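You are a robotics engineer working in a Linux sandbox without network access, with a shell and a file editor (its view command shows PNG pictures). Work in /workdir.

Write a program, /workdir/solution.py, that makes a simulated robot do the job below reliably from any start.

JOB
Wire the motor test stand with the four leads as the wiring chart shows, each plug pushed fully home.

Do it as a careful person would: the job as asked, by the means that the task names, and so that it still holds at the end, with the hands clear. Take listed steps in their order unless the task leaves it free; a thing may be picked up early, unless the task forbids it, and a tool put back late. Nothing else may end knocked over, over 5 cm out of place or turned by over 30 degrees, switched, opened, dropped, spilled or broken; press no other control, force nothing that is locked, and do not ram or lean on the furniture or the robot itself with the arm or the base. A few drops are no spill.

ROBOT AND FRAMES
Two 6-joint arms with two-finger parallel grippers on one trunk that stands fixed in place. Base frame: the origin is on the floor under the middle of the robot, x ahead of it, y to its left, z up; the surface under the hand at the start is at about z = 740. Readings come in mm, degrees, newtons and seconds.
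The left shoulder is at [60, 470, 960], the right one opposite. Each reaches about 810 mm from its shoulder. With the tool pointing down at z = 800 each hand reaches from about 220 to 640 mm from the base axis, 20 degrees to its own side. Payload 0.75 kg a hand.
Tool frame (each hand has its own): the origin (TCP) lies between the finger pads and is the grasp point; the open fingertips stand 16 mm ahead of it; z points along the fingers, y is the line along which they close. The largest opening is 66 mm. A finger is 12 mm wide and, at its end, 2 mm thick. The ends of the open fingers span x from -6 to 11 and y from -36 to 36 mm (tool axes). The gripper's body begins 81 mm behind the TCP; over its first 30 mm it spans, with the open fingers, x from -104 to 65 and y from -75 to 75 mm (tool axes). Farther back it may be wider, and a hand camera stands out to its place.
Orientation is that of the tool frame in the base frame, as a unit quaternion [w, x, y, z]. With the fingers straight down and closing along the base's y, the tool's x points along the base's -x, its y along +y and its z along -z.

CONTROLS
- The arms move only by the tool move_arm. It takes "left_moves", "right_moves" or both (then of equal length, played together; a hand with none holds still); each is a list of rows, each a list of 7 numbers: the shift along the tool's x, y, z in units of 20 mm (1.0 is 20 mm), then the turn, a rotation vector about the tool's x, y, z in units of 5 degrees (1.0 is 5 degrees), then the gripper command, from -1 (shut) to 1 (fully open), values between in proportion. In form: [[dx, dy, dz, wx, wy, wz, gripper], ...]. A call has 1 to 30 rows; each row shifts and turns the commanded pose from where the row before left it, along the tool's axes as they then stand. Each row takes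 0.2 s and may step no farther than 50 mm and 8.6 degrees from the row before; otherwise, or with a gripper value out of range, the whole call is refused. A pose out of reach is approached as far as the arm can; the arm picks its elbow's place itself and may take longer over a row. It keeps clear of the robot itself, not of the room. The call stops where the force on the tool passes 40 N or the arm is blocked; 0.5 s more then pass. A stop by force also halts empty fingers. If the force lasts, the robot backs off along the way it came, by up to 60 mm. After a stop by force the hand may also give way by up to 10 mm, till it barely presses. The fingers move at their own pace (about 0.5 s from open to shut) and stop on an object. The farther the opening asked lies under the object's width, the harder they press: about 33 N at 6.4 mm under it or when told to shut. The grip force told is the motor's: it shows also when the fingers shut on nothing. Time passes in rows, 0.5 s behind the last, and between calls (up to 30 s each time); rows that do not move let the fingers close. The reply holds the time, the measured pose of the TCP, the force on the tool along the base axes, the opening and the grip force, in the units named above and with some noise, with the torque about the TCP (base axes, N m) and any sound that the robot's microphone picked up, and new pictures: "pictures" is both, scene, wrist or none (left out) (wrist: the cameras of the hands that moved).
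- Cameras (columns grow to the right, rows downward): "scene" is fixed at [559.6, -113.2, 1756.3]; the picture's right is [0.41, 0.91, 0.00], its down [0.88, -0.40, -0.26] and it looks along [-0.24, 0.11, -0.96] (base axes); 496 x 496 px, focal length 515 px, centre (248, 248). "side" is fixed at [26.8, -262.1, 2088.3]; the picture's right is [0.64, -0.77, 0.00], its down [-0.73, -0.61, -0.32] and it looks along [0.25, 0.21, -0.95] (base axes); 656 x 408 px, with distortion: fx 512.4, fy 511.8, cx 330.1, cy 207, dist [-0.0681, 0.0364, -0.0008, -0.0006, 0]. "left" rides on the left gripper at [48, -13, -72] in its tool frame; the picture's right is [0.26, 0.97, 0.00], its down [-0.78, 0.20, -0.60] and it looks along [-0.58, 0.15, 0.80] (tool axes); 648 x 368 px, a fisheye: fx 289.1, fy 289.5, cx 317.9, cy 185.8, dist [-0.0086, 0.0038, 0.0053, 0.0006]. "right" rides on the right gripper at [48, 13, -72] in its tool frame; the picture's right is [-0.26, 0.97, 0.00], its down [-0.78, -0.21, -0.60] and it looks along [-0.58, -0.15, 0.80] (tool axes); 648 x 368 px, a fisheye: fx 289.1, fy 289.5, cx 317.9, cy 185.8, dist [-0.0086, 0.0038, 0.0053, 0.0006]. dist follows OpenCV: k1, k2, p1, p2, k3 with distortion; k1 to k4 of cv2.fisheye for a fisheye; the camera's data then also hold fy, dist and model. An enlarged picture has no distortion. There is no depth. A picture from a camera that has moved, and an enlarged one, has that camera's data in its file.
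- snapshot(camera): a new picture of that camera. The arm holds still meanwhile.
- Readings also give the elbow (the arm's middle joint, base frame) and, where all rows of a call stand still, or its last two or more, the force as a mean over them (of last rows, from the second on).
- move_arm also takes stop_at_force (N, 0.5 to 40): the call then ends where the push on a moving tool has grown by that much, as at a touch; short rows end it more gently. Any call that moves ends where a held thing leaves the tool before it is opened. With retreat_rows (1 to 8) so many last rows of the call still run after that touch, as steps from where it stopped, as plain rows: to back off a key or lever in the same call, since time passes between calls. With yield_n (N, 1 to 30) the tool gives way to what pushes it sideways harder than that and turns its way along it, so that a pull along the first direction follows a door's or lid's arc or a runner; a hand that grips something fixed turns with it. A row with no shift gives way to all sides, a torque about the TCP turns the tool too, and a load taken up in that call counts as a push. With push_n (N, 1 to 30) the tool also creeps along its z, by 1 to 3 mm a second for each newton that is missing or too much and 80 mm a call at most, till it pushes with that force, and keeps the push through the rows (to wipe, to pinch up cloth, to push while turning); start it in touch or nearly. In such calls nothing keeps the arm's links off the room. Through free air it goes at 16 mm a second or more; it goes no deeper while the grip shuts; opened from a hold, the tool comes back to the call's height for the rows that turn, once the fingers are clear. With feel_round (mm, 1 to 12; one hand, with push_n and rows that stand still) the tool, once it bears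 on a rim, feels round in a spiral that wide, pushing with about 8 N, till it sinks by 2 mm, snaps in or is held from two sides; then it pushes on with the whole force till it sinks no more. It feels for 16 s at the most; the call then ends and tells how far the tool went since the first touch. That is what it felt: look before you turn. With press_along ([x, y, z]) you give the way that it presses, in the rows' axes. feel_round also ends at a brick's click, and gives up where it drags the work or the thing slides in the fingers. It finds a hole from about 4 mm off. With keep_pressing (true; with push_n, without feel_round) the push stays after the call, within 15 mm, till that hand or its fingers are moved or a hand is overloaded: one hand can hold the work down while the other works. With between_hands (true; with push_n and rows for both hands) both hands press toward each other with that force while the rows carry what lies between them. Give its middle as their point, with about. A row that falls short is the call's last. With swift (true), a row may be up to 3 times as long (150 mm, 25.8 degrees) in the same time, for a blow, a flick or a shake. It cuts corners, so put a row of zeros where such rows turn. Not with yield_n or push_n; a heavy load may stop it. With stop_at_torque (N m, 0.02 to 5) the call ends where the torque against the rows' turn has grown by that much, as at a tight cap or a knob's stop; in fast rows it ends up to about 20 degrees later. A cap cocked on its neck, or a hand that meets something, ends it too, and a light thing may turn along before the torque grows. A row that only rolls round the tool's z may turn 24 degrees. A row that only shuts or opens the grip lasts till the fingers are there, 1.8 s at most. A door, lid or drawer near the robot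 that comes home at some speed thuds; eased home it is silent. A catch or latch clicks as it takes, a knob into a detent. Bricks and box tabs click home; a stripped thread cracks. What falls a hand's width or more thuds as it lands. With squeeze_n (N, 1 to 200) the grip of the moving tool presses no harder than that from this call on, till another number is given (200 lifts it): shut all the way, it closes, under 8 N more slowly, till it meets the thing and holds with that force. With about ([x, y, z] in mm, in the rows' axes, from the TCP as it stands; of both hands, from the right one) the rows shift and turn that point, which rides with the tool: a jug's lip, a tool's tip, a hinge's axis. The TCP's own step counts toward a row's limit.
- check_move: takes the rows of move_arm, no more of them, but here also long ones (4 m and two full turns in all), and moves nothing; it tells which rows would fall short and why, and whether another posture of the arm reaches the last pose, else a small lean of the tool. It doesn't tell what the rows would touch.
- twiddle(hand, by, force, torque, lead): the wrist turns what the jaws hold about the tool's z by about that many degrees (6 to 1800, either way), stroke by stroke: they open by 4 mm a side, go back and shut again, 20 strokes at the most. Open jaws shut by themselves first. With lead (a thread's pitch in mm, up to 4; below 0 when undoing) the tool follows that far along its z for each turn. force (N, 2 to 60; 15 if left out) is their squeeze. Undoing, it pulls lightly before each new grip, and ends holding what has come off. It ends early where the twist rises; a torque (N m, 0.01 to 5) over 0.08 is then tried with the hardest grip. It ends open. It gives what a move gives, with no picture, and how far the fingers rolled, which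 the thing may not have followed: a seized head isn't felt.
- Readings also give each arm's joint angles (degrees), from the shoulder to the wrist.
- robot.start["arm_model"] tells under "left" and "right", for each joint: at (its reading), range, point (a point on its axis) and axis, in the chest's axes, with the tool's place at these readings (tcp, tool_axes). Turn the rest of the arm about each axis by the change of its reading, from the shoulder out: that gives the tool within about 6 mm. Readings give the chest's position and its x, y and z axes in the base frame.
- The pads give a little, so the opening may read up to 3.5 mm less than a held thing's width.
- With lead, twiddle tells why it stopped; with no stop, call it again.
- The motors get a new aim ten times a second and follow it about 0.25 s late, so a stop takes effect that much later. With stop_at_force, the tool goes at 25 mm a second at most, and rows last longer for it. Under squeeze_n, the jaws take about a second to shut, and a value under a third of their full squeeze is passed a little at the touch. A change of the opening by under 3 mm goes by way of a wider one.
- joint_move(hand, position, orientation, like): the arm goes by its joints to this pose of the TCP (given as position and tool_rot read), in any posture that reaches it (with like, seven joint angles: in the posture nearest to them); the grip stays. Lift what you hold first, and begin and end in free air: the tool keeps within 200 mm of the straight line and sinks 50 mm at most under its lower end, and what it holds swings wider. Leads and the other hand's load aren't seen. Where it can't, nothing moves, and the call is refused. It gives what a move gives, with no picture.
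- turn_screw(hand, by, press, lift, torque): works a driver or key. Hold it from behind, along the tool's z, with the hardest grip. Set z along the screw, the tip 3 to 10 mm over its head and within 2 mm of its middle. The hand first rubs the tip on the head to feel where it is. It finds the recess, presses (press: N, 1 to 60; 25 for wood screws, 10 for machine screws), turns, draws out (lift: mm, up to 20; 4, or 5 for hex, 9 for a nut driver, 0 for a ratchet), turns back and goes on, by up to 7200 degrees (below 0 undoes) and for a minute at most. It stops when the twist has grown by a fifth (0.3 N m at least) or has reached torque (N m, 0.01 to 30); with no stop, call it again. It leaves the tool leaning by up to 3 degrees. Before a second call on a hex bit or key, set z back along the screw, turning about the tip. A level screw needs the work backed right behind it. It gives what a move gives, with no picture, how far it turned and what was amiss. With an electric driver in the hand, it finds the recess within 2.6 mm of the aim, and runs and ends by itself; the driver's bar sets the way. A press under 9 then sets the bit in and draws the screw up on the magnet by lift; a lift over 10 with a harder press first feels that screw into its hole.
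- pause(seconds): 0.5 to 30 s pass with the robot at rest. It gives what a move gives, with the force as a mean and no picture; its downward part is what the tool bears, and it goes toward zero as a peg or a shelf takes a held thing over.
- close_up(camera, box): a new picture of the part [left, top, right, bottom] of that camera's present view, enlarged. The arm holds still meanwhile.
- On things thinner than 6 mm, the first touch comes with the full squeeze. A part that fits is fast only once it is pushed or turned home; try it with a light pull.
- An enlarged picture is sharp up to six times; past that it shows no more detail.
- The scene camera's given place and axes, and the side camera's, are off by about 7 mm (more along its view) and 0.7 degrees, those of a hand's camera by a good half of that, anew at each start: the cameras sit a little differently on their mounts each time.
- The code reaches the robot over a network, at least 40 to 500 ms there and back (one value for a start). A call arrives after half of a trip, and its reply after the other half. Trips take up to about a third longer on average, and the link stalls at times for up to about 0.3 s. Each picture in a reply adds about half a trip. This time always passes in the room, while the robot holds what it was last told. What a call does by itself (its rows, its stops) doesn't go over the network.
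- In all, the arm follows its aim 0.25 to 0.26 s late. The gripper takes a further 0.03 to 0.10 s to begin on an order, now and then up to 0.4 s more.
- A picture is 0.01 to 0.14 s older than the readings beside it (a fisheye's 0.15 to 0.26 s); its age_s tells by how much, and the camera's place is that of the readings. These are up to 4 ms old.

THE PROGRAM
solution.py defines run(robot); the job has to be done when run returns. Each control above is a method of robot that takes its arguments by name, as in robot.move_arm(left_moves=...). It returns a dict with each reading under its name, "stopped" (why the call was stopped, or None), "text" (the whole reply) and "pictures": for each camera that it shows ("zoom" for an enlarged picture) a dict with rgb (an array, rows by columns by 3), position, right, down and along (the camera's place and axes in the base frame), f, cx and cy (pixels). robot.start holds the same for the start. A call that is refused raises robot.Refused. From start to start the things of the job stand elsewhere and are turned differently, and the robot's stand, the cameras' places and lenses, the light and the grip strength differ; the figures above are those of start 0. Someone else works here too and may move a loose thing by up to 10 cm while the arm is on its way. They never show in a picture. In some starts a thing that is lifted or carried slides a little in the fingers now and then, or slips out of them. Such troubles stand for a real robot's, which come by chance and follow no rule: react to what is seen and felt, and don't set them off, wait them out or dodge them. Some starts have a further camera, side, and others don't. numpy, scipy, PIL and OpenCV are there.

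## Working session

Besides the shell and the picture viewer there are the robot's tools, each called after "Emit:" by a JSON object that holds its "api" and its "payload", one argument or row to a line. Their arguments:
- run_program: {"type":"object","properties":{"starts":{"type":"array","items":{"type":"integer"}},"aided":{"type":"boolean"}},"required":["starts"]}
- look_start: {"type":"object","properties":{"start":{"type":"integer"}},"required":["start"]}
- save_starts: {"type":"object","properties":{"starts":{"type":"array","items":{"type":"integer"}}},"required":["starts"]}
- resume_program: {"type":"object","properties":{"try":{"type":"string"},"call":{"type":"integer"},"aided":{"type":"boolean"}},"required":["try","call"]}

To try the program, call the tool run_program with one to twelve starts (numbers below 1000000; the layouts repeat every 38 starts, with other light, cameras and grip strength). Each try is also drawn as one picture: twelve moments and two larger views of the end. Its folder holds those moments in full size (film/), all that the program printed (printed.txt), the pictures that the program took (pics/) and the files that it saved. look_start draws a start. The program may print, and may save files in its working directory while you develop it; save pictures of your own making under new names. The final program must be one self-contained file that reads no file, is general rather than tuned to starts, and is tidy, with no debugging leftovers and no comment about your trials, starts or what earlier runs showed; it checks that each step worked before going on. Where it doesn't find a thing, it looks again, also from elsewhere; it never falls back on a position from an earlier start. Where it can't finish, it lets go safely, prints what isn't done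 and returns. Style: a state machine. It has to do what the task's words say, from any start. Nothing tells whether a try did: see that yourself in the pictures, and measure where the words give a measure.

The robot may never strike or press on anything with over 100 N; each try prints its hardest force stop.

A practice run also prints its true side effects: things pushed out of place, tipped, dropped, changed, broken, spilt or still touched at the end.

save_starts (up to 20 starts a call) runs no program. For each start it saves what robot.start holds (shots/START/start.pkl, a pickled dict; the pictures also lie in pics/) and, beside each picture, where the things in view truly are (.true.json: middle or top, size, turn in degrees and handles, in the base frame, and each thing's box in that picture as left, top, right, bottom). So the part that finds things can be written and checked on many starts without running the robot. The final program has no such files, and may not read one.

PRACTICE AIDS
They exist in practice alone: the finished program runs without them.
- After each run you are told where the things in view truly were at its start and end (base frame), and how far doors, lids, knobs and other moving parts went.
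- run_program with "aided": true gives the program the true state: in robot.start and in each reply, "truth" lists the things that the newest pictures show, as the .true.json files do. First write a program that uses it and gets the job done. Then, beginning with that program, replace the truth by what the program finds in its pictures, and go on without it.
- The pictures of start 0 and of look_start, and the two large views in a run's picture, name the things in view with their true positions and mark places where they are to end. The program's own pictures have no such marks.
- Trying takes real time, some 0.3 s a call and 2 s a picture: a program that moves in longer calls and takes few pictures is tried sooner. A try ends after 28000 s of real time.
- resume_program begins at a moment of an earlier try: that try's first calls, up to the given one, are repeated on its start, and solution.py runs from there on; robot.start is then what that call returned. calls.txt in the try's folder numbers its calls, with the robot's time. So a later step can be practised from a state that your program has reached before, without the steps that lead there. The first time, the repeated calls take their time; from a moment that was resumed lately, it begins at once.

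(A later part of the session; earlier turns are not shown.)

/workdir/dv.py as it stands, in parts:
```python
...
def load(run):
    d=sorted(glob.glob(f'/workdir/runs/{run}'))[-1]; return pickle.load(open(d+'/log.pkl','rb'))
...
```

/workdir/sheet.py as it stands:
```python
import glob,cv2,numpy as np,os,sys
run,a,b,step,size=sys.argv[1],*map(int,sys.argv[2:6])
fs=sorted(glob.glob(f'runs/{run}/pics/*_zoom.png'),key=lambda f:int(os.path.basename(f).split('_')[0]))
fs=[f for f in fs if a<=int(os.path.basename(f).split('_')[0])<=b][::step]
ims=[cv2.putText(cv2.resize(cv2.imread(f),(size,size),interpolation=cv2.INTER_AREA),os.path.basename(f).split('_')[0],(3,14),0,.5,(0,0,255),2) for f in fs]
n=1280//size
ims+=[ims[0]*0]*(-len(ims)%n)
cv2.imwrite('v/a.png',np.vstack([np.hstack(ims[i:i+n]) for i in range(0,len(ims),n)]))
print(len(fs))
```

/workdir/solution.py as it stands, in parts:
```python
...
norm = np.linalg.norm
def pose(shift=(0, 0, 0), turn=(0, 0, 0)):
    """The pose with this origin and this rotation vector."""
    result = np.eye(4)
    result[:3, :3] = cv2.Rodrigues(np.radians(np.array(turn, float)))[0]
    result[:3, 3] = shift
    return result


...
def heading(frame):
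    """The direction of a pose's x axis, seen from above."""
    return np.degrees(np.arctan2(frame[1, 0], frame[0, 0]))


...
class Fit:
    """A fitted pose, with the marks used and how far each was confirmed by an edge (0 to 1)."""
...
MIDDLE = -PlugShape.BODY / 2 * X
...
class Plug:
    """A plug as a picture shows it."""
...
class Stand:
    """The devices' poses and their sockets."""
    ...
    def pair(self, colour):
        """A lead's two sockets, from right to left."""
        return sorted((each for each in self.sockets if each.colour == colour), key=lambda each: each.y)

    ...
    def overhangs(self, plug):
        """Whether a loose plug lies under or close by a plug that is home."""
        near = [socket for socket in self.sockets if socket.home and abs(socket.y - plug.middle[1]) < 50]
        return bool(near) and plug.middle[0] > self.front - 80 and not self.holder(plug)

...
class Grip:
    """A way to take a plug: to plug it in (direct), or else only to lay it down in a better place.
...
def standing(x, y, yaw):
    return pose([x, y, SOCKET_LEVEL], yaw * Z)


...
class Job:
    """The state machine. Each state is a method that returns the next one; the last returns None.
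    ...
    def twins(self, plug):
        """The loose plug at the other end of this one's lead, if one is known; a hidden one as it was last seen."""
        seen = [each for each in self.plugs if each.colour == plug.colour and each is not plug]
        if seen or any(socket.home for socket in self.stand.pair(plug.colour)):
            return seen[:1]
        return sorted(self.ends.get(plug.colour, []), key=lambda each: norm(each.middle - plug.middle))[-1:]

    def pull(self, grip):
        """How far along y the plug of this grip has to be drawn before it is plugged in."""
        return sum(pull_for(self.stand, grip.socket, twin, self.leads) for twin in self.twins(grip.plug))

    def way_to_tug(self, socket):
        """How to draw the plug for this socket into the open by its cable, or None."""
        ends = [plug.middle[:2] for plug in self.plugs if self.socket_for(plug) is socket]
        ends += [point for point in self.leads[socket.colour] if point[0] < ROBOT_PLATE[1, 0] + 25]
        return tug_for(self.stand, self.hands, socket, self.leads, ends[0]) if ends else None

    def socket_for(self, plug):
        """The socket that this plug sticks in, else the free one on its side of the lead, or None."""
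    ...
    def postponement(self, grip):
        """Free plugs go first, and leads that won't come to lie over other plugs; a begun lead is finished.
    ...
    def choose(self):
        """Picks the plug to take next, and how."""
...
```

```bash
cd /workdir && cat > t284.py <<'EOF'
import pickle, types, numpy as np
import solution as S
from solution import *
robot=types.SimpleNamespace(start=pickle.load(open('shots/0/start.pkl','rb')),Refused=RuntimeError)
job=Job(robot)
job.stand=Stand({"servo drive":standing(535,145,0),"motor block":standing(535,-165,0),"jog box":standing(535,370,0)})
st=job.stand
def plug(c,x,y,h):
    f=pose([x,y,748],h*Z)@pose(-MIDDLE)
    return Plug(c,Fit(f,None,None),None)
def line(*pts):
    out=[]
    for a,b in zip(pts,pts[1:]):
        a,b=np.array(a,float),np.array(b,float); n=np.array([(b-a)[1],-(b-a)[0]])/norm(b-a)
        for t in np.arange(0,1,3/norm(b-a)):
            out+= [a+t*(b-a)+k*n for k in (-1.5,1.5)]
    return np.array(out)
sock=lambda d,c:next(s for s in st.sockets if s.device==d and s.colour==c)
for c in("orange","yellow"):
    for s in st.pair(c): s.home=True
job.leads={"orange":line((470,55),(370,30),(370,-80),(470,-105)),"yellow":line((470,115),(350,60),(350,-110),(470,-165)),
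 "green":line((380,440),(380,-140)),"grey":line((500,110),(440,220),(290,225))}
A,B=plug("grey",258,224,-170),plug("grey",486,42,-77)
job.plugs=[A]; print('no memory',job.socket_for(A).device, job.twins(A))
job.ends={"grey":[plug("grey",260,220,-170),B]}
s=job.socket_for(A); print('memory',s.device,job.twins(A)[0].middle, 'pull',job.pull(Grip(A,s,job.hands[0],20,30)), 'post',job.postponement(Grip(A,s,job.hands[0],20,30)))
# end state
for s in st.pair("green"): s.home=True
sock("jog box","grey").home=True
B=plug("grey",498,168,-72); job.plugs=[B]
job.leads["green"]=line((470,175),(340,120),(340,-170),(470,-225)); job.leads["grey"]=line((488,200),(440,270),(390,340),(420,372),(475,370))
d=sock("servo drive","grey")
print('overhangs',st.overhangs(B), job.twins(B), job.socket_for(B) is d)
h,a,b=job.way_to_tug(d); print(h.side,a[:3,3],heading(a),b[:3,3],heading(b))
d.failed=[None]*5
g=Grip(B,d,job.hands[0],20,30,direct=False); job.plans={(B,d):g}
job.fresh=False; print(job.choose().__name__); job.fresh=True; print(job.choose().__name__)
d.failed=[]; print(job.choose().__name__)
EOF
python t284.py; python - <<'EOF'
print(max(len(l) for l in open('/workdir/solution.py')))
EOF
cp solution.py final_v4.py; diff final_v3.py final_v4.py
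```

```text
no memory servo drive []
memory jog box [486.  42. 748.] pull 158.0 post 1.7287416003415077
overhangs True [] True
left [467.6409792  229.69023867 760.        ] 124.43898930880366 [347.07383294 369.9999973  780.        ] 90.00000000000003
survey
tug
approach
121
951a952,956
>     def overhangs(self, plug):
>         """Whether a loose plug lies under or close by a plug that is home."""
>         near = [socket for socket in self.sockets if socket.home and abs(socket.y - plug.middle[1]) < 50]
>         return bool(near) and plug.middle[0] > self.front - 80 and not self.holder(plug)
> 
1161c1166
<     anchor, x = place(stand.other_end(socket).frame, BOOT_END)[:2], OPEN_TABLE + 50
---
>     anchor = place(stand.other_end(socket).frame, BOOT_END)[:2]
1163,1164c1168,1170
<         side = np.sign(middle[1] - anchor[1] + 60 * np.sign(socket.y - anchor[1]))
<         y = anchor[1] + side * np.sqrt(max(0, norm(middle - anchor) ** 2 - (x - anchor[0]) ** 2))
---
>         side, radius = np.sign(middle[1] - anchor[1] + 60 * np.sign(socket.y - anchor[1])), norm(middle - anchor)
>         x = max(OPEN_TABLE + 50, anchor[0] - radius)
>         y = anchor[1] + side * np.sqrt(max(0, radius ** 2 - (x - anchor[0]) ** 2))
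1185c1191
<         if beside and (course.query(leads[colour])[0] < 12).sum() > 4:
---
>         if beside and (stand.overhangs(twin) or (course.query(leads[colour])[0] < 12).sum() > 4):
1270a1277
>         self.ends = {}  # each lead's two plugs, from the last survey that showed both
1333,1334c1340,1344
<         """The loose plug at the other end of this one's lead, if one is known."""
<         return [each for each in self.plugs if each.colour == plug.colour and each is not plug][:1]
---
>         """The loose plug at the other end of this one's lead, if one is known; a hidden one as it was last seen."""
>         seen = [each for each in self.plugs if each.colour == plug.colour and each is not plug]
>         if seen or any(socket.home for socket in self.stand.pair(plug.colour)):
>             return seen[:1]
>         return sorted(self.ends.get(plug.colour, []), key=lambda each: norm(each.middle - plug.middle))[-1:]
1339a1350,1355
>     def way_to_tug(self, socket):
>         """How to draw the plug for this socket into the open by its cable, or None."""
>         ends = [plug.middle[:2] for plug in self.plugs if self.socket_for(plug) is socket]
>         ends += [point for point in self.leads[socket.colour] if point[0] < ROBOT_PLATE[1, 0] + 25]
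>         return tug_for(self.stand, self.hands, socket, self.leads, ends[0]) if ends else None
> 
1521a1538,1539
>                 if alike:
>                     self.ends[plug.colour] = [*alike, plug]
1538c1556,1557
<         if not (grip.direct or grip.plug.close or self.fresh):
---
>         stuck = len(grip.socket.failed) >= MOST_MISSES and self.stand.overhangs(grip.plug)
>         if not self.fresh and (stuck or not (grip.direct or grip.plug.close)):
1539a1559,1560
>         if stuck and self.way_to_tug(grip.socket):
>             return self.tug
1578,1582c1599,1601
<         """When no plug can be reached: takes a lead by its cable and swings it into the open."""
<         for socket in sorted(self.stand.wanting(), key=lambda each: each.tries):
<             ends = [plug.middle[:2] for plug in self.plugs if self.socket_for(plug) is socket]
<             ends += [point for point in self.leads[socket.colour] if point[0] < ROBOT_PLATE[1, 0] + 25]
<             way = ends and tug_for(self.stand, self.hands, socket, self.leads, ends[0])
---
>         """When a plug can't be reached: takes its lead by the cable and swings it into the open."""
>         for socket in sorted(self.stand.wanting(), key=lambda each: (-len(each.failed), each.tries)):
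>             way = self.way_to_tug(socket)
1589c1608
<         socket.tries, self.surveys = socket.tries + 2, 1
---
>         socket.tries, socket.failed, self.surveys = socket.tries + 2, [], 1
```

Emit:
{"api": "run_program", "payload": {
  "starts": [284,292,293,294,295,296,297,298]
}}

```text
start 284: the program ran to its end; ended at 1030 s after 929 calls; force stops 1, the hardest at 48 N; side effects: none; picture: runs/058_start284/film.png
truly, at the start (base frame, mm): orange lead middle [456.0, -91.0, 745.0]; orange plug middle [442.0, 112.0, 750.0], turned 4.0 degrees; orange plug middle [468.0, -293.0, 750.0], turned -176.0 degrees; grey lead middle [412.0, 189.0, 746.0]; grey plug middle [258.0, 224.0, 748.0], turned 104.0 degrees; grey plug middle [486.0, 42.0, 748.0], turned -167.0 degrees; yellow lead middle [387.0, 12.0, 743.0]; yellow plug middle [455.0, 256.0, 748.0], turned -13.0 degrees; yellow plug middle [330.0, -234.0, 748.0], turned 169.0 degrees; green lead middle [397.0, 150.0, 744.0]; green plug middle [384.0, 462.0, 747.0], turned 2.0 degrees; green plug middle [412.0, -162.0, 747.0], turned -177.0 degrees; wiring chart middle [770.0, 81.0, 873.0], turned -91.0 degrees
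truly, at the end (base frame, mm): orange lead middle [411.0, -26.0, 764.0]; orange plug middle [519.0, 55.0, 776.0], turned -90.0 degrees; orange plug middle [519.0, -105.0, 776.0], turned -90.0 degrees; grey lead middle [435.0, 313.0, 761.0]; grey plug middle [518.0, 370.0, 776.0], turned -90.0 degrees; grey plug middle [518.0, 235.0, 776.0], turned 90.0 degrees; yellow lead middle [403.0, -37.0, 757.0]; yellow plug middle [519.0, 115.0, 776.0], turned -90.0 degrees; yellow plug middle [519.0, -165.0, 776.0], turned -90.0 degrees; green lead middle [393.0, -34.0, 755.0]; green plug middle [518.0, 175.0, 776.0], turned -90.0 degrees; green plug middle [518.0, -225.0, 776.0], turned -90.0 degrees
All eight plugs are home.

start 292: the program ran to its end; ended at 840 s after 683 calls; force stops 0; side effects: none; picture: runs/058_start292/film.png
truly, at the start (base frame, mm): orange lead middle [416.0, -144.0, 745.0]; orange plug middle [394.0, 58.0, 750.0], turned 6.0 degrees; orange plug middle [434.0, -346.0, 750.0], turned -174.0 degrees; grey lead middle [307.0, 89.0, 745.0]; grey plug middle [329.0, 270.0, 748.0], turned -9.0 degrees; grey plug middle [324.0, -89.0, 751.0], turned -162.0 degrees; yellow lead middle [242.0, -45.0, 743.0]; yellow plug middle [192.0, 203.0, 748.0], turned 11.0 degrees; yellow plug middle [292.0, -293.0, 748.0], turned -169.0 degrees; green lead middle [299.0, -92.0, 744.0]; green plug middle [258.0, 216.0, 747.0], turned 8.0 degrees; green plug middle [324.0, -403.0, 747.0], turned -174.0 degrees; wiring chart middle [719.0, 14.0, 873.0], turned -89.0 degrees
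truly, at the end (base frame, mm): orange lead middle [362.0, -126.0, 763.0]; orange plug middle [469.0, -45.0, 776.0], turned -90.0 degrees; orange plug middle [469.0, -205.0, 776.0], turned -89.0 degrees; grey lead middle [374.0, 188.0, 760.0]; grey plug middle [468.0, 270.0, 776.0], turned -90.0 degrees; grey plug middle [468.0, 135.0, 776.0], turned -90.0 degrees; yellow lead middle [351.0, -124.0, 756.0]; yellow plug middle [469.0, 15.0, 776.0], turned -90.0 degrees; yellow plug middle [469.0, -265.0, 776.0], turned -90.0 degrees; green lead middle [337.0, -128.0, 755.0]; green plug middle [468.0, 75.0, 776.0], turned -90.0 degrees; green plug middle [469.0, -325.0, 776.0], turned -90.0 degrees
All eight plugs are home.

start 293: the program ran to its end; ended at 1151 s after 737 calls; force stops 0; side effects: none; picture: runs/058_start293/film.png
truly, at the start (base frame, mm): orange lead middle [436.0, -122.0, 745.0]; orange plug middle [393.0, 76.0, 750.0], turned 11.0 degrees; orange plug middle [477.0, -321.0, 750.0], turned -168.0 degrees; grey lead middle [388.0, 148.0, 744.0]; grey plug middle [432.0, 325.0, 748.0], turned -13.0 degrees; grey plug middle [351.0, -30.0, 748.0], turned 172.0 degrees; yellow lead middle [255.0, -53.0, 743.0]; yellow plug middle [250.0, 197.0, 748.0], turned 1.0 degrees; yellow plug middle [235.0, -303.0, 748.0], turned 178.0 degrees; green lead middle [260.0, 84.0, 744.0]; green plug middle [299.0, 392.0, 747.0], turned -4.0 degrees; green plug middle [206.0, -221.0, 747.0], turned 175.0 degrees; wiring chart middle [723.0, 101.0, 873.0], turned -87.0 degrees
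truly, at the end (base frame, mm): orange lead middle [362.0, -25.0, 762.0]; orange plug middle [469.0, 55.0, 776.0], turned -90.0 degrees; orange plug middle [469.0, -105.0, 776.0], turned -90.0 degrees; grey lead middle [370.0, 304.0, 763.0]; grey plug middle [468.0, 370.0, 776.0], turned -90.0 degrees; grey plug middle [469.0, 235.0, 776.0], turned -90.0 degrees; yellow lead middle [357.0, -7.0, 756.0]; yellow plug middle [469.0, 115.0, 776.0], turned -90.0 degrees; yellow plug middle [469.0, -165.0, 776.0], turned -90.0 degrees; green lead middle [368.0, -40.0, 755.0]; green plug middle [468.0, 175.0, 776.0], turned -90.0 degrees; green plug middle [468.0, -225.0, 776.0], turned -90.0 degrees
All eight plugs are home.

start 294: the program ran to its end; ended at 799 s after 673 calls; force stops 0; side effects: none; picture: runs/058_start294/film.png
truly, at the start (base frame, mm): orange lead middle [435.0, -156.0, 745.0]; orange plug middle [425.0, 46.0, 750.0], turned 2.0 degrees; orange plug middle [442.0, -359.0, 750.0], turned -178.0 degrees; grey lead middle [318.0, 161.0, 744.0]; grey plug middle [296.0, 342.0, 748.0], turned 10.0 degrees; grey plug middle [337.0, -20.0, 748.0], turned -173.0 degrees; yellow lead middle [422.0, -195.0, 745.0]; yellow plug middle [456.0, 55.0, 748.0], turned -6.0 degrees; yellow plug middle [409.0, -446.0, 748.0], turned -174.0 degrees; green lead middle [366.0, 62.0, 743.0]; green plug middle [415.0, 371.0, 747.0], turned -9.0 degrees; green plug middle [315.0, -246.0, 747.0], turned 171.0 degrees
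truly, at the end (base frame, mm): orange lead middle [363.0, -74.0, 760.0]; orange plug middle [469.0, 5.0, 776.0], turned -91.0 degrees; orange plug middle [469.0, -155.0, 776.0], turned -90.0 degrees; grey lead middle [370.0, 254.0, 763.0]; grey plug middle [468.0, 320.0, 776.0], turned -90.0 degrees; grey plug middle [468.0, 185.0, 776.0], turned -90.0 degrees; yellow lead middle [354.0, -82.0, 758.0]; yellow plug middle [469.0, 65.0, 776.0], turned -90.0 degrees; yellow plug middle [469.0, -215.0, 776.0], turned -90.0 degrees; green lead middle [337.0, -77.0, 755.0]; green plug middle [468.0, 125.0, 776.0], turned -90.0 degrees; green plug middle [469.0, -275.0, 776.0], turned -90.0 degrees
All eight plugs are home.

start 295: the program ran to its end; ended at 745 s after 678 calls; force stops 0; side effects: none; picture: runs/058_start295/film.png
truly, at the start (base frame, mm): orange lead middle [372.0, -95.0, 745.0]; orange plug middle [382.0, 108.0, 750.0], turned -3.0 degrees; orange plug middle [360.0, -297.0, 750.0], turned 177.0 degrees; grey lead middle [329.0, 141.0, 744.0]; grey plug middle [301.0, 321.0, 748.0], turned 8.0 degrees; grey plug middle [345.0, -40.0, 748.0], turned -175.0 degrees; yellow lead middle [284.0, -94.0, 743.0]; yellow plug middle [312.0, 158.0, 748.0], turned -4.0 degrees; yellow plug middle [253.0, -345.0, 748.0], turned 173.0 degrees; green lead middle [304.0, -81.0, 744.0]; green plug middle [255.0, 227.0, 747.0], turned 9.0 degrees; green plug middle [349.0, -390.0, 747.0], turned -171.0 degrees
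truly, at the end (base frame, mm): orange lead middle [362.0, -75.0, 761.0]; orange plug middle [469.0, 5.0, 776.0], turned -90.0 degrees; orange plug middle [469.0, -155.0, 776.0], turned -90.0 degrees; grey lead middle [370.0, 254.0, 763.0]; grey plug middle [468.0, 320.0, 776.0], turned -90.0 degrees; grey plug middle [468.0, 185.0, 776.0], turned -90.0 degrees; yellow lead middle [351.0, -69.0, 758.0]; yellow plug middle [469.0, 65.0, 776.0], turned -90.0 degrees; yellow plug middle [469.0, -215.0, 776.0], turned -90.0 degrees; green lead middle [340.0, -87.0, 755.0]; green plug middle [468.0, 125.0, 776.0], turned -90.0 degrees; green plug middle [469.0, -275.0, 776.0], turned -90.0 degrees
All eight plugs are home.

start 296: the program ran to its end; ended at 926 s after 718 calls; force stops 0; side effects: none; picture: runs/058_start296/film.png
truly, at the start (base frame, mm): orange lead middle [413.0, -161.0, 745.0]; orange plug middle [414.0, 42.0, 750.0], turned -1.0 degrees; orange plug middle [408.0, -364.0, 750.0], turned 179.0 degrees; grey lead middle [454.0, 173.0, 744.0]; grey plug middle [413.0, 351.0, 748.0], turned 12.0 degrees; grey plug middle [492.0, -5.0, 748.0], turned -167.0 degrees; yellow lead middle [300.0, -113.0, 743.0]; yellow plug middle [357.0, 133.0, 748.0], turned -14.0 degrees; yellow plug middle [239.0, -359.0, 748.0], turned 167.0 degrees; green lead middle [359.0, -75.0, 743.0]; green plug middle [419.0, 232.0, 747.0], turned -11.0 degrees; green plug middle [295.0, -381.0, 747.0], turned 169.0 degrees; wiring chart middle [767.0, 29.0, 873.0], turned -91.0 degrees
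truly, at the end (base frame, mm): orange lead middle [412.0, -126.0, 762.0]; orange plug middle [519.0, -45.0, 776.0], turned -90.0 degrees; orange plug middle [519.0, -205.0, 776.0], turned -89.0 degrees; grey lead middle [421.0, 203.0, 761.0]; grey plug middle [518.0, 270.0, 776.0], turned -90.0 degrees; grey plug middle [518.0, 135.0, 776.0], turned -90.0 degrees; yellow lead middle [402.0, -124.0, 756.0]; yellow plug middle [519.0, 15.0, 776.0], turned -90.0 degrees; yellow plug middle [519.0, -265.0, 776.0], turned -90.0 degrees; green lead middle [387.0, -127.0, 755.0]; green plug middle [518.0, 75.0, 776.0], turned -90.0 degrees; green plug middle [519.0, -325.0, 776.0], turned -90.0 degrees
All eight plugs are home.

start 297: the program ran to its end; ended at 827 s after 772 calls; force stops 0; side effects: none; picture: runs/058_start297/film.png
truly, at the start (base frame, mm): orange lead middle [394.0, -64.0, 745.0]; orange plug middle [432.0, 135.0, 750.0], turned -11.0 degrees; orange plug middle [353.0, -263.0, 750.0], turned 169.0 degrees; grey lead middle [314.0, 78.0, 745.0]; grey plug middle [323.0, 260.0, 748.0], turned 1.0 degrees; grey plug middle [288.0, -102.0, 752.0], turned 171.0 degrees; yellow lead middle [333.0, -110.0, 743.0]; yellow plug middle [370.0, 140.0, 748.0], turned -9.0 degrees; yellow plug middle [294.0, -360.0, 748.0], turned 173.0 degrees; green lead middle [302.0, -65.0, 744.0]; green plug middle [275.0, 246.0, 747.0], turned 6.0 degrees; green plug middle [336.0, -376.0, 747.0], turned -174.0 degrees
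truly, at the end (base frame, mm): orange lead middle [362.0, -76.0, 762.0]; orange plug middle [469.0, 5.0, 776.0], turned -90.0 degrees; orange plug middle [469.0, -155.0, 776.0], turned -89.0 degrees; grey lead middle [370.0, 254.0, 763.0]; grey plug middle [468.0, 320.0, 776.0], turned -90.0 degrees; grey plug middle [468.0, 185.0, 776.0], turned -90.0 degrees; yellow lead middle [351.0, -71.0, 757.0]; yellow plug middle [469.0, 65.0, 776.0], turned -90.0 degrees; yellow plug middle [469.0, -215.0, 776.0], turned -90.0 degrees; green lead middle [340.0, -87.0, 755.0]; green plug middle [468.0, 125.0, 776.0], turned -90.0 degrees; green plug middle [469.0, -275.0, 776.0], turned -90.0 degrees
All eight plugs are home.

start 298: the program ran to its end; ended at 829 s after 748 calls; force stops 0; side effects: none; picture: runs/058_start298/film.png
truly, at the start (base frame, mm): orange lead middle [457.0, -98.0, 745.0]; orange plug middle [459.0, 105.0, 750.0], turned -1.0 degrees; orange plug middle [452.0, -301.0, 750.0], turned 179.0 degrees; grey lead middle [379.0, 89.0, 746.0]; grey plug middle [404.0, 269.0, 748.0], turned -6.0 degrees; grey plug middle [355.0, -92.0, 749.0], turned 177.0 degrees; yellow lead middle [357.0, 75.0, 743.0]; yellow plug middle [332.0, 327.0, 748.0], turned 5.0 degrees; yellow plug middle [394.0, -175.0, 748.0], turned -175.0 degrees; green lead middle [257.0, -34.0, 743.0]; green plug middle [231.0, 278.0, 747.0], turned 4.0 degrees; green plug middle [278.0, -345.0, 747.0], turned -176.0 degrees
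truly, at the end (base frame, mm): orange lead middle [412.0, -25.0, 762.0]; orange plug middle [519.0, 55.0, 776.0], turned -90.0 degrees; orange plug middle [519.0, -105.0, 776.0], turned -90.0 degrees; grey lead middle [420.0, 304.0, 763.0]; grey plug middle [518.0, 370.0, 776.0], turned -90.0 degrees; grey plug middle [518.0, 235.0, 776.0], turned -90.0 degrees; yellow lead middle [401.0, -26.0, 756.0]; yellow plug middle [519.0, 115.0, 776.0], turned -90.0 degrees; yellow plug middle [519.0, -165.0, 776.0], turned -90.0 degrees; green lead middle [387.0, -27.0, 754.0]; green plug middle [518.0, 175.0, 776.0], turned -90.0 degrees; green plug middle [518.0, -225.0, 776.0], turned -90.0 degrees
All eight plugs are home.
```

```bash
cd /workdir && python - <<'EOF'
import glob,os
fs=sorted(glob.glob('runs/058_start284/pics/*_zoom.png'),key=lambda f:int(os.path.basename(f).split('_')[0]))
print(len(fs),fs[-1])
EOF
python sheet.py 058_start284 560 1000 2 160; grep -n -i "stop" runs/058_start284/calls.txt | head
```

```text
270 runs/058_start284/pics/986_zoom.png
60
```

View /workdir/v/a.png

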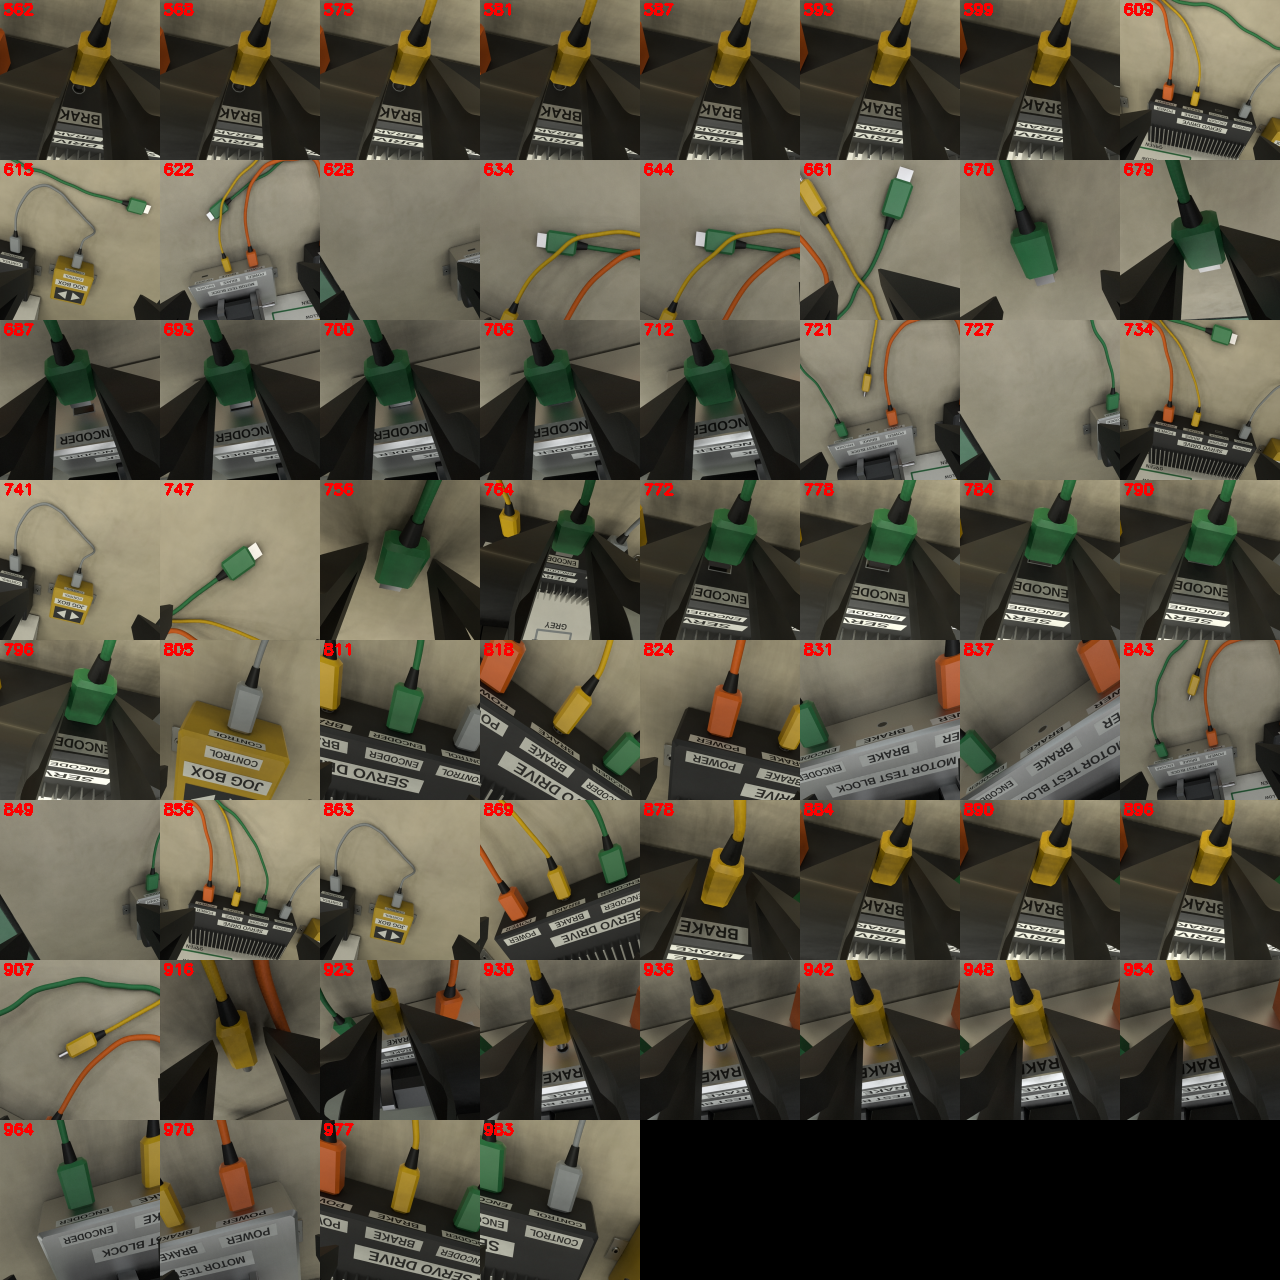

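View /workdir/runs/058_start284/film.png

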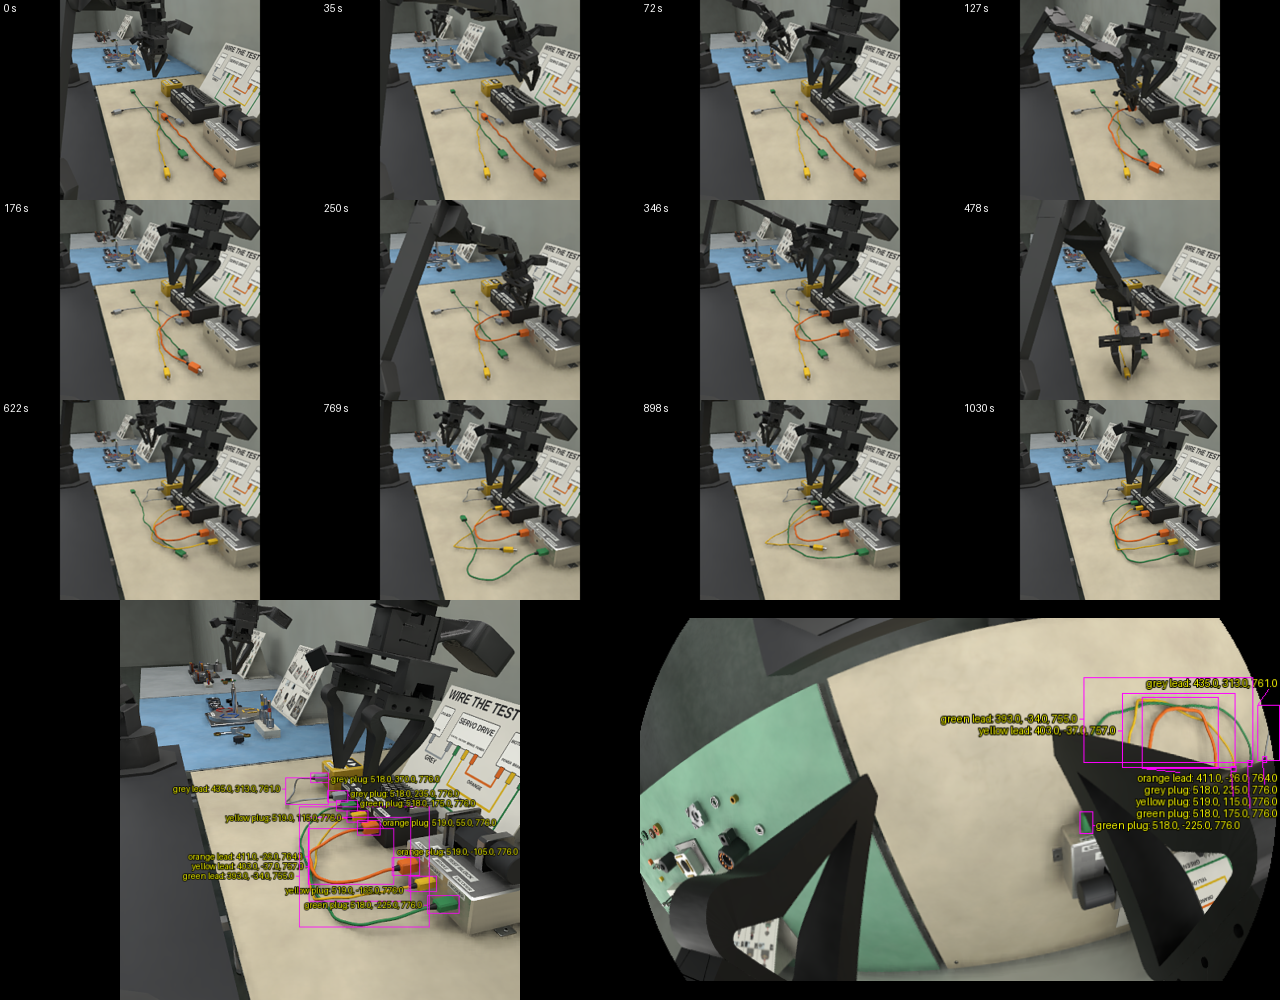

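Emit:
{"api": "run_program", "payload": {
  "starts": [299,300,301,302,303,304,305,306]
}}

```text
start 299: the program ran to its end; ended at 823 s after 727 calls; force stops 0; side effects: none; picture: runs/059_start299/film.png
truly, at the start (base frame, mm): orange lead middle [423.0, -33.0, 745.0]; orange plug middle [457.0, 167.0, 750.0], turned -10.0 degrees; orange plug middle [385.0, -233.0, 750.0], turned 170.0 degrees; grey lead middle [478.0, 149.0, 744.0]; grey plug middle [471.0, 332.0, 748.0], turned 2.0 degrees; grey plug middle [482.0, -33.0, 748.0], turned -178.0 degrees; yellow lead middle [352.0, 13.0, 743.0]; yellow plug middle [358.0, 266.0, 748.0], turned -2.0 degrees; yellow plug middle [343.0, -240.0, 748.0], turned 178.0 degrees; green lead middle [329.0, 178.0, 743.0]; green plug middle [368.0, 488.0, 747.0], turned -7.0 degrees; green plug middle [287.0, -131.0, 747.0], turned 173.0 degrees
truly, at the end (base frame, mm): orange lead middle [412.0, 25.0, 762.0]; orange plug middle [519.0, 105.0, 776.0], turned -91.0 degrees; orange plug middle [519.0, -55.0, 776.0], turned -89.0 degrees; grey lead middle [420.0, 351.0, 761.0]; grey plug middle [518.0, 420.0, 776.0], turned -90.0 degrees; grey plug middle [518.0, 285.0, 776.0], turned -90.0 degrees; yellow lead middle [402.0, 27.0, 756.0]; yellow plug middle [519.0, 165.0, 776.0], turned -90.0 degrees; yellow plug middle [519.0, -115.0, 776.0], turned -90.0 degrees; green lead middle [387.0, 24.0, 755.0]; green plug middle [518.0, 225.0, 776.0], turned -90.0 degrees; green plug middle [519.0, -175.0, 776.0], turned -90.0 degrees
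All eight plugs are home.

start 300: the program ran to its end; ended at 902 s after 713 calls; force stops 0; side effects: none; picture: runs/059_start300/film.png
truly, at the start (base frame, mm): orange lead middle [433.0, -236.0, 745.0]; orange plug middle [429.0, -33.0, 750.0], turned 1.0 degrees; orange plug middle [433.0, -439.0, 750.0], turned -179.0 degrees; grey lead middle [313.0, 84.0, 744.0]; grey plug middle [318.0, 266.0, 748.0], turned 5.0 degrees; grey plug middle [286.0, -96.0, 748.0], turned 171.0 degrees; yellow lead middle [312.0, -133.0, 744.0]; yellow plug middle [269.0, 116.0, 748.0], turned 10.0 degrees; yellow plug middle [361.0, -381.0, 748.0], turned -163.0 degrees; green lead middle [352.0, -149.0, 743.0]; green plug middle [365.0, 163.0, 747.0], turned -3.0 degrees; green plug middle [337.0, -461.0, 747.0], turned 180.0 degrees; wiring chart middle [719.0, 2.0, 873.0], turned -89.0 degrees
truly, at the end (base frame, mm): orange lead middle [362.0, -125.0, 762.0]; orange plug middle [469.0, -45.0, 776.0], turned -90.0 degrees; grey lead middle [370.0, 204.0, 763.0]; grey plug middle [468.0, 270.0, 776.0], turned -90.0 degrees; grey plug middle [468.0, 135.0, 776.0], turned -90.0 degrees; yellow lead middle [355.0, -114.0, 757.0]; yellow plug middle [469.0, 15.0, 776.0], turned -90.0 degrees; yellow plug middle [469.0, -264.0, 776.0], turned -92.0 degrees; green lead middle [338.0, -128.0, 755.0]; green plug middle [468.0, 75.0, 776.0], turned -90.0 degrees; green plug middle [469.0, -325.0, 776.0], turned -90.0 degrees
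All eight plugs are home.

start 301: the program ran to its end; ended at 1001 s after 752 calls; force stops 0; side effects: none; picture: runs/059_start301/film.png
truly, at the start (base frame, mm): orange lead middle [417.0, -175.0, 745.0]; orange plug middle [424.0, 28.0, 750.0], turned -3.0 degrees; orange plug middle [406.0, -378.0, 750.0], turned 177.0 degrees; grey lead middle [315.0, 138.0, 744.0]; grey plug middle [284.0, 317.0, 748.0], turned 7.0 degrees; grey plug middle [351.0, -41.0, 748.0], turned -167.0 degrees; yellow lead middle [340.0, 42.0, 743.0]; yellow plug middle [370.0, 293.0, 748.0], turned -7.0 degrees; yellow plug middle [310.0, -210.0, 748.0], turned 173.0 degrees; green lead middle [240.0, 84.0, 743.0]; green plug middle [268.0, 395.0, 747.0], turned -10.0 degrees; green plug middle [211.0, -227.0, 747.0], turned 174.0 degrees
truly, at the end (base frame, mm): orange lead middle [362.0, -73.0, 762.0]; orange plug middle [469.0, 5.0, 776.0], turned -91.0 degrees; orange plug middle [469.0, -155.0, 776.0], turned -90.0 degrees; grey lead middle [370.0, 254.0, 763.0]; grey plug middle [468.0, 320.0, 776.0], turned -90.0 degrees; grey plug middle [468.0, 185.0, 776.0], turned -90.0 degrees; yellow lead middle [351.0, -75.0, 757.0]; yellow plug middle [469.0, 65.0, 776.0], turned -90.0 degrees; yellow plug middle [469.0, -215.0, 776.0], turned -90.0 degrees; green lead middle [337.0, -77.0, 754.0]; green plug middle [468.0, 125.0, 776.0], turned -90.0 degrees; green plug middle [468.0, -275.0, 776.0], turned -90.0 degrees
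All eight plugs are home.

start 302: the program ran to its end; ended at 1159 s after 757 calls; force stops 0; side effects: none; picture: runs/059_start302/film.png
truly, at the start (base frame, mm): orange lead middle [454.0, -190.0, 745.0]; orange plug middle [461.0, 10.0, 750.0], turned 7.0 degrees; orange plug middle [390.0, -380.0, 750.0], turned 155.0 degrees; grey lead middle [427.0, 120.0, 744.0]; grey plug middle [419.0, 301.0, 748.0], turned -4.0 degrees; grey plug middle [455.0, -60.0, 748.0], turned -170.0 degrees; yellow lead middle [406.0, -182.0, 743.0]; yellow plug middle [370.0, 68.0, 748.0], turned 8.0 degrees; yellow plug middle [440.0, -433.0, 748.0], turned -172.0 degrees; green lead middle [317.0, 10.0, 743.0]; green plug middle [267.0, 319.0, 747.0], turned 9.0 degrees; green plug middle [363.0, -299.0, 747.0], turned -171.0 degrees; wiring chart middle [730.0, 12.0, 873.0], turned -91.0 degrees
truly, at the end (base frame, mm): orange lead middle [362.0, -76.0, 763.0]; orange plug middle [469.0, 5.0, 776.0], turned -90.0 degrees; orange plug middle [469.0, -155.0, 776.0], turned -89.0 degrees; grey lead middle [370.0, 254.0, 762.0]; grey plug middle [468.0, 320.0, 776.0], turned -90.0 degrees; grey plug middle [469.0, 185.0, 776.0], turned -90.0 degrees; yellow lead middle [352.0, -77.0, 755.0]; yellow plug middle [469.0, 65.0, 776.0], turned -90.0 degrees; yellow plug middle [469.0, -215.0, 776.0], turned -90.0 degrees; green lead middle [339.0, -81.0, 754.0]; green plug middle [468.0, 125.0, 776.0], turned -90.0 degrees; green plug middle [468.0, -275.0, 776.0], turned -90.0 degrees
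All eight plugs are home.

start 303: the program ran to its end; ended at 1089 s after 681 calls; force stops 0; side effects: none; picture: runs/059_start303/film.png
truly, at the start (base frame, mm): orange lead middle [456.0, -39.0, 745.0]; orange plug middle [493.0, 161.0, 750.0], turned -13.0 degrees; orange plug middle [428.0, -240.0, 750.0], turned 174.0 degrees; grey lead middle [432.0, 61.0, 744.0]; grey plug middle [465.0, 240.0, 748.0], turned -11.0 degrees; grey plug middle [384.0, -115.0, 748.0], turned 160.0 degrees; yellow lead middle [402.0, -167.0, 743.0]; yellow plug middle [415.0, 85.0, 748.0], turned -4.0 degrees; yellow plug middle [382.0, -419.0, 748.0], turned 176.0 degrees; green lead middle [243.0, -21.0, 743.0]; green plug middle [245.0, 292.0, 747.0], turned -1.0 degrees; green plug middle [237.0, -333.0, 747.0], turned 179.0 degrees
truly, at the end (base frame, mm): orange lead middle [412.0, -75.0, 762.0]; orange plug middle [519.0, 5.0, 776.0], turned -91.0 degrees; orange plug middle [519.0, -155.0, 776.0], turned -90.0 degrees; grey lead middle [420.0, 254.0, 763.0]; grey plug middle [518.0, 320.0, 776.0], turned -90.0 degrees; grey plug middle [518.0, 185.0, 776.0], turned -90.0 degrees; yellow lead middle [401.0, -74.0, 756.0]; yellow plug middle [519.0, 65.0, 776.0], turned -90.0 degrees; yellow plug middle [519.0, -215.0, 776.0], turned -90.0 degrees; green lead middle [387.0, -77.0, 755.0]; green plug middle [519.0, 125.0, 776.0], turned -90.0 degrees; green plug middle [518.0, -275.0, 776.0], turned -90.0 degrees
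All eight plugs are home.

start 304: the program ran to its end; ended at 959 s after 662 calls; force stops 0; side effects: none; picture: runs/059_start304/film.png
truly, at the start (base frame, mm): orange lead middle [419.0, -124.0, 745.0]; orange plug middle [414.0, 79.0, 750.0], turned 1.0 degrees; orange plug middle [420.0, -327.0, 750.0], turned -179.0 degrees; grey lead middle [350.0, 180.0, 744.0]; grey plug middle [418.0, 349.0, 748.0], turned -23.0 degrees; grey plug middle [272.0, 15.0, 748.0], turned 150.0 degrees; yellow lead middle [307.0, -104.0, 743.0]; yellow plug middle [401.0, 129.0, 748.0], turned -31.0 degrees; yellow plug middle [237.0, -347.0, 748.0], turned 164.0 degrees; green lead middle [311.0, -19.0, 744.0]; green plug middle [281.0, 292.0, 747.0], turned 4.0 degrees; green plug middle [323.0, -330.0, 747.0], turned 175.0 degrees; wiring chart middle [736.0, -3.0, 873.0], turned -90.0 degrees
truly, at the end (base frame, mm): orange lead middle [362.0, -75.0, 762.0]; orange plug middle [469.0, 5.0, 776.0], turned -90.0 degrees; orange plug middle [469.0, -155.0, 776.0], turned -90.0 degrees; grey lead middle [370.0, 254.0, 763.0]; grey plug middle [468.0, 320.0, 776.0], turned -90.0 degrees; grey plug middle [468.0, 185.0, 776.0], turned -90.0 degrees; yellow lead middle [351.0, -70.0, 757.0]; yellow plug middle [469.0, 65.0, 776.0], turned -90.0 degrees; yellow plug middle [469.0, -215.0, 776.0], turned -90.0 degrees; green lead middle [340.0, -87.0, 755.0]; green plug middle [468.0, 125.0, 776.0], turned -90.0 degrees; green plug middle [469.0, -275.0, 776.0], turned -90.0 degrees
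All eight plugs are home.

start 305: the program ran to its end; ended at 798 s after 724 calls; force stops 0; side effects: none; picture: runs/059_start305/film.png
truly, at the start (base frame, mm): orange lead middle [406.0, -189.0, 745.0]; orange plug middle [404.0, 14.0, 750.0], turned 0.0 degrees; orange plug middle [404.0, -392.0, 750.0], turned 180.0 degrees; grey lead middle [406.0, 85.0, 744.0]; grey plug middle [355.0, 261.0, 748.0], turned 15.0 degrees; grey plug middle [455.0, -90.0, 748.0], turned -164.0 degrees; yellow lead middle [265.0, -106.0, 743.0]; yellow plug middle [201.0, 139.0, 748.0], turned 14.0 degrees; yellow plug middle [327.0, -351.0, 748.0], turned -166.0 degrees; green lead middle [345.0, -160.0, 743.0]; green plug middle [427.0, 141.0, 747.0], turned -21.0 degrees; green plug middle [285.0, -466.0, 747.0], turned 170.0 degrees; wiring chart middle [731.0, 0.0, 873.0], turned -89.0 degrees
truly, at the end (base frame, mm): orange lead middle [362.0, -125.0, 763.0]; orange plug middle [469.0, -45.0, 776.0], turned -90.0 degrees; orange plug middle [469.0, -205.0, 776.0], turned -90.0 degrees; grey lead middle [375.0, 194.0, 758.0]; grey plug middle [468.0, 270.0, 776.0], turned -90.0 degrees; grey plug middle [468.0, 135.0, 776.0], turned -90.0 degrees; yellow lead middle [351.0, -124.0, 756.0]; yellow plug middle [469.0, 15.0, 776.0], turned -90.0 degrees; yellow plug middle [469.0, -265.0, 776.0], turned -90.0 degrees; green lead middle [338.0, -128.0, 754.0]; green plug middle [468.0, 75.0, 776.0], turned -90.0 degrees; green plug middle [469.0, -325.0, 776.0], turned -90.0 degrees
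All eight plugs are home.

start 306: the program ran to its end; ended at 812 s after 675 calls; force stops 0; side effects: none; picture: runs/059_start306/film.png
truly, at the start (base frame, mm): orange lead middle [434.0, -102.0, 745.0]; orange plug middle [450.0, 100.0, 750.0], turned -5.0 degrees; orange plug middle [414.0, -304.0, 750.0], turned 175.0 degrees; grey lead middle [371.0, 249.0, 744.0]; grey plug middle [334.0, 427.0, 748.0], turned 11.0 degrees; grey plug middle [407.0, 70.0, 748.0], turned -168.0 degrees; yellow lead middle [327.0, -116.0, 743.0]; yellow plug middle [282.0, 133.0, 748.0], turned 10.0 degrees; yellow plug middle [369.0, -366.0, 748.0], turned -170.0 degrees; green lead middle [264.0, -101.0, 743.0]; green plug middle [249.0, 211.0, 747.0], turned 2.0 degrees; green plug middle [274.0, -413.0, 747.0], turned -178.0 degrees; wiring chart middle [723.0, 41.0, 873.0], turned -91.0 degrees
truly, at the end (base frame, mm): orange lead middle [362.0, -75.0, 766.0]; orange plug middle [469.0, 5.0, 776.0], turned -8.0 degrees; orange plug middle [469.0, -155.0, 776.0], turned -153.0 degrees; grey lead middle [370.0, 254.0, 763.0]; grey plug middle [468.0, 320.0, 776.0], turned -90.0 degrees; grey plug middle [468.0, 185.0, 776.0], turned -90.0 degrees; yellow lead middle [351.0, -76.0, 756.0]; yellow plug middle [469.0, 65.0, 776.0], turned -90.0 degrees; yellow plug middle [469.0, -215.0, 776.0], turned -90.0 degrees; green lead middle [337.0, -77.0, 755.0]; green plug middle [468.0, 125.0, 776.0], turned -90.0 degrees; green plug middle [468.0, -275.0, 776.0], turned -90.0 degrees
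All eight plugs are home.
```

```bash
cd /workdir && python - <<'EOF'
import glob,os,cv2,numpy as np
rows=[]
for run in ('059_start300','059_start306'):
    fs=sorted(glob.glob(f'runs/{run}/pics/*_zoom.png'),key=lambda f:int(os.path.basename(f).split('_')[0]))[-8:]
    ims=[cv2.putText(cv2.resize(cv2.imread(f),(320,320),interpolation=cv2.INTER_AREA),run[-3:]+':'+os.path.basename(f).split('_')[0],(3,16),0,.6,(0,0,255),2) for f in fs]
    rows+=[np.hstack(ims[:4]),np.hstack(ims[4:])]
cv2.imwrite('v/end.png',np.vstack(rows))
EOF
md5sum solution.py final_v4.py runs/059_start300/solution.py runs/058_start292/solution.py; grep -n -i -E "# dev|log\(|show\(|open\(|truth|start [0-9]|trial" solution.py; grep -n "^import\|^from" solution.py; head -20 solution.py
```

```text
5a0317363d5f20d9bcb4dff6f74383ee  solution.py
5a0317363d5f20d9bcb4dff6f74383ee  final_v4.py
5a0317363d5f20d9bcb4dff6f74383ee  runs/059_start300/solution.py
5a0317363d5f20d9bcb4dff6f74383ee  runs/058_start292/solution.py
305:        red, blue = np.log(relative[..., 0] / relative[..., 1]), np.log(relative[..., 2] / relative[..., 1])
495:    return name == min(DEVICES, key=lambda each: norm(np.log(seen / DEVICES[each].paint)))
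7:import contextlib
8:import itertools
9:from dataclasses import dataclass, field
10:from functools import cached_property, lru_cache, partial
12:import cv2
13:import numpy as np
14:from scipy.optimize import least_squares
15:from scipy.spatial import ConvexHull, KDTree
16:from scipy.spatial.transform import Rotation
"""Wires the motor test stand: four leads, eight plugs, each pushed fully home.

The arms' readings are only roughly true, so all fine work is guided by the hand cameras: edge
models of the fingers, plugs and devices are fitted to enlarged pictures. Lengths are in mm and
angles in degrees; a pose is a 4 x 4 matrix.
"""
import contextlib
import itertools
from dataclasses import dataclass, field
from functools import cached_property, lru_cache, partial

import cv2
import numpy as np
from scipy.optimize import least_squares
from scipy.spatial import ConvexHull, KDTree
from scipy.spatial.transform import Rotation

# ---------------------------------------------------------------------------- geometry

X, Y, Z = np.eye(3)
```

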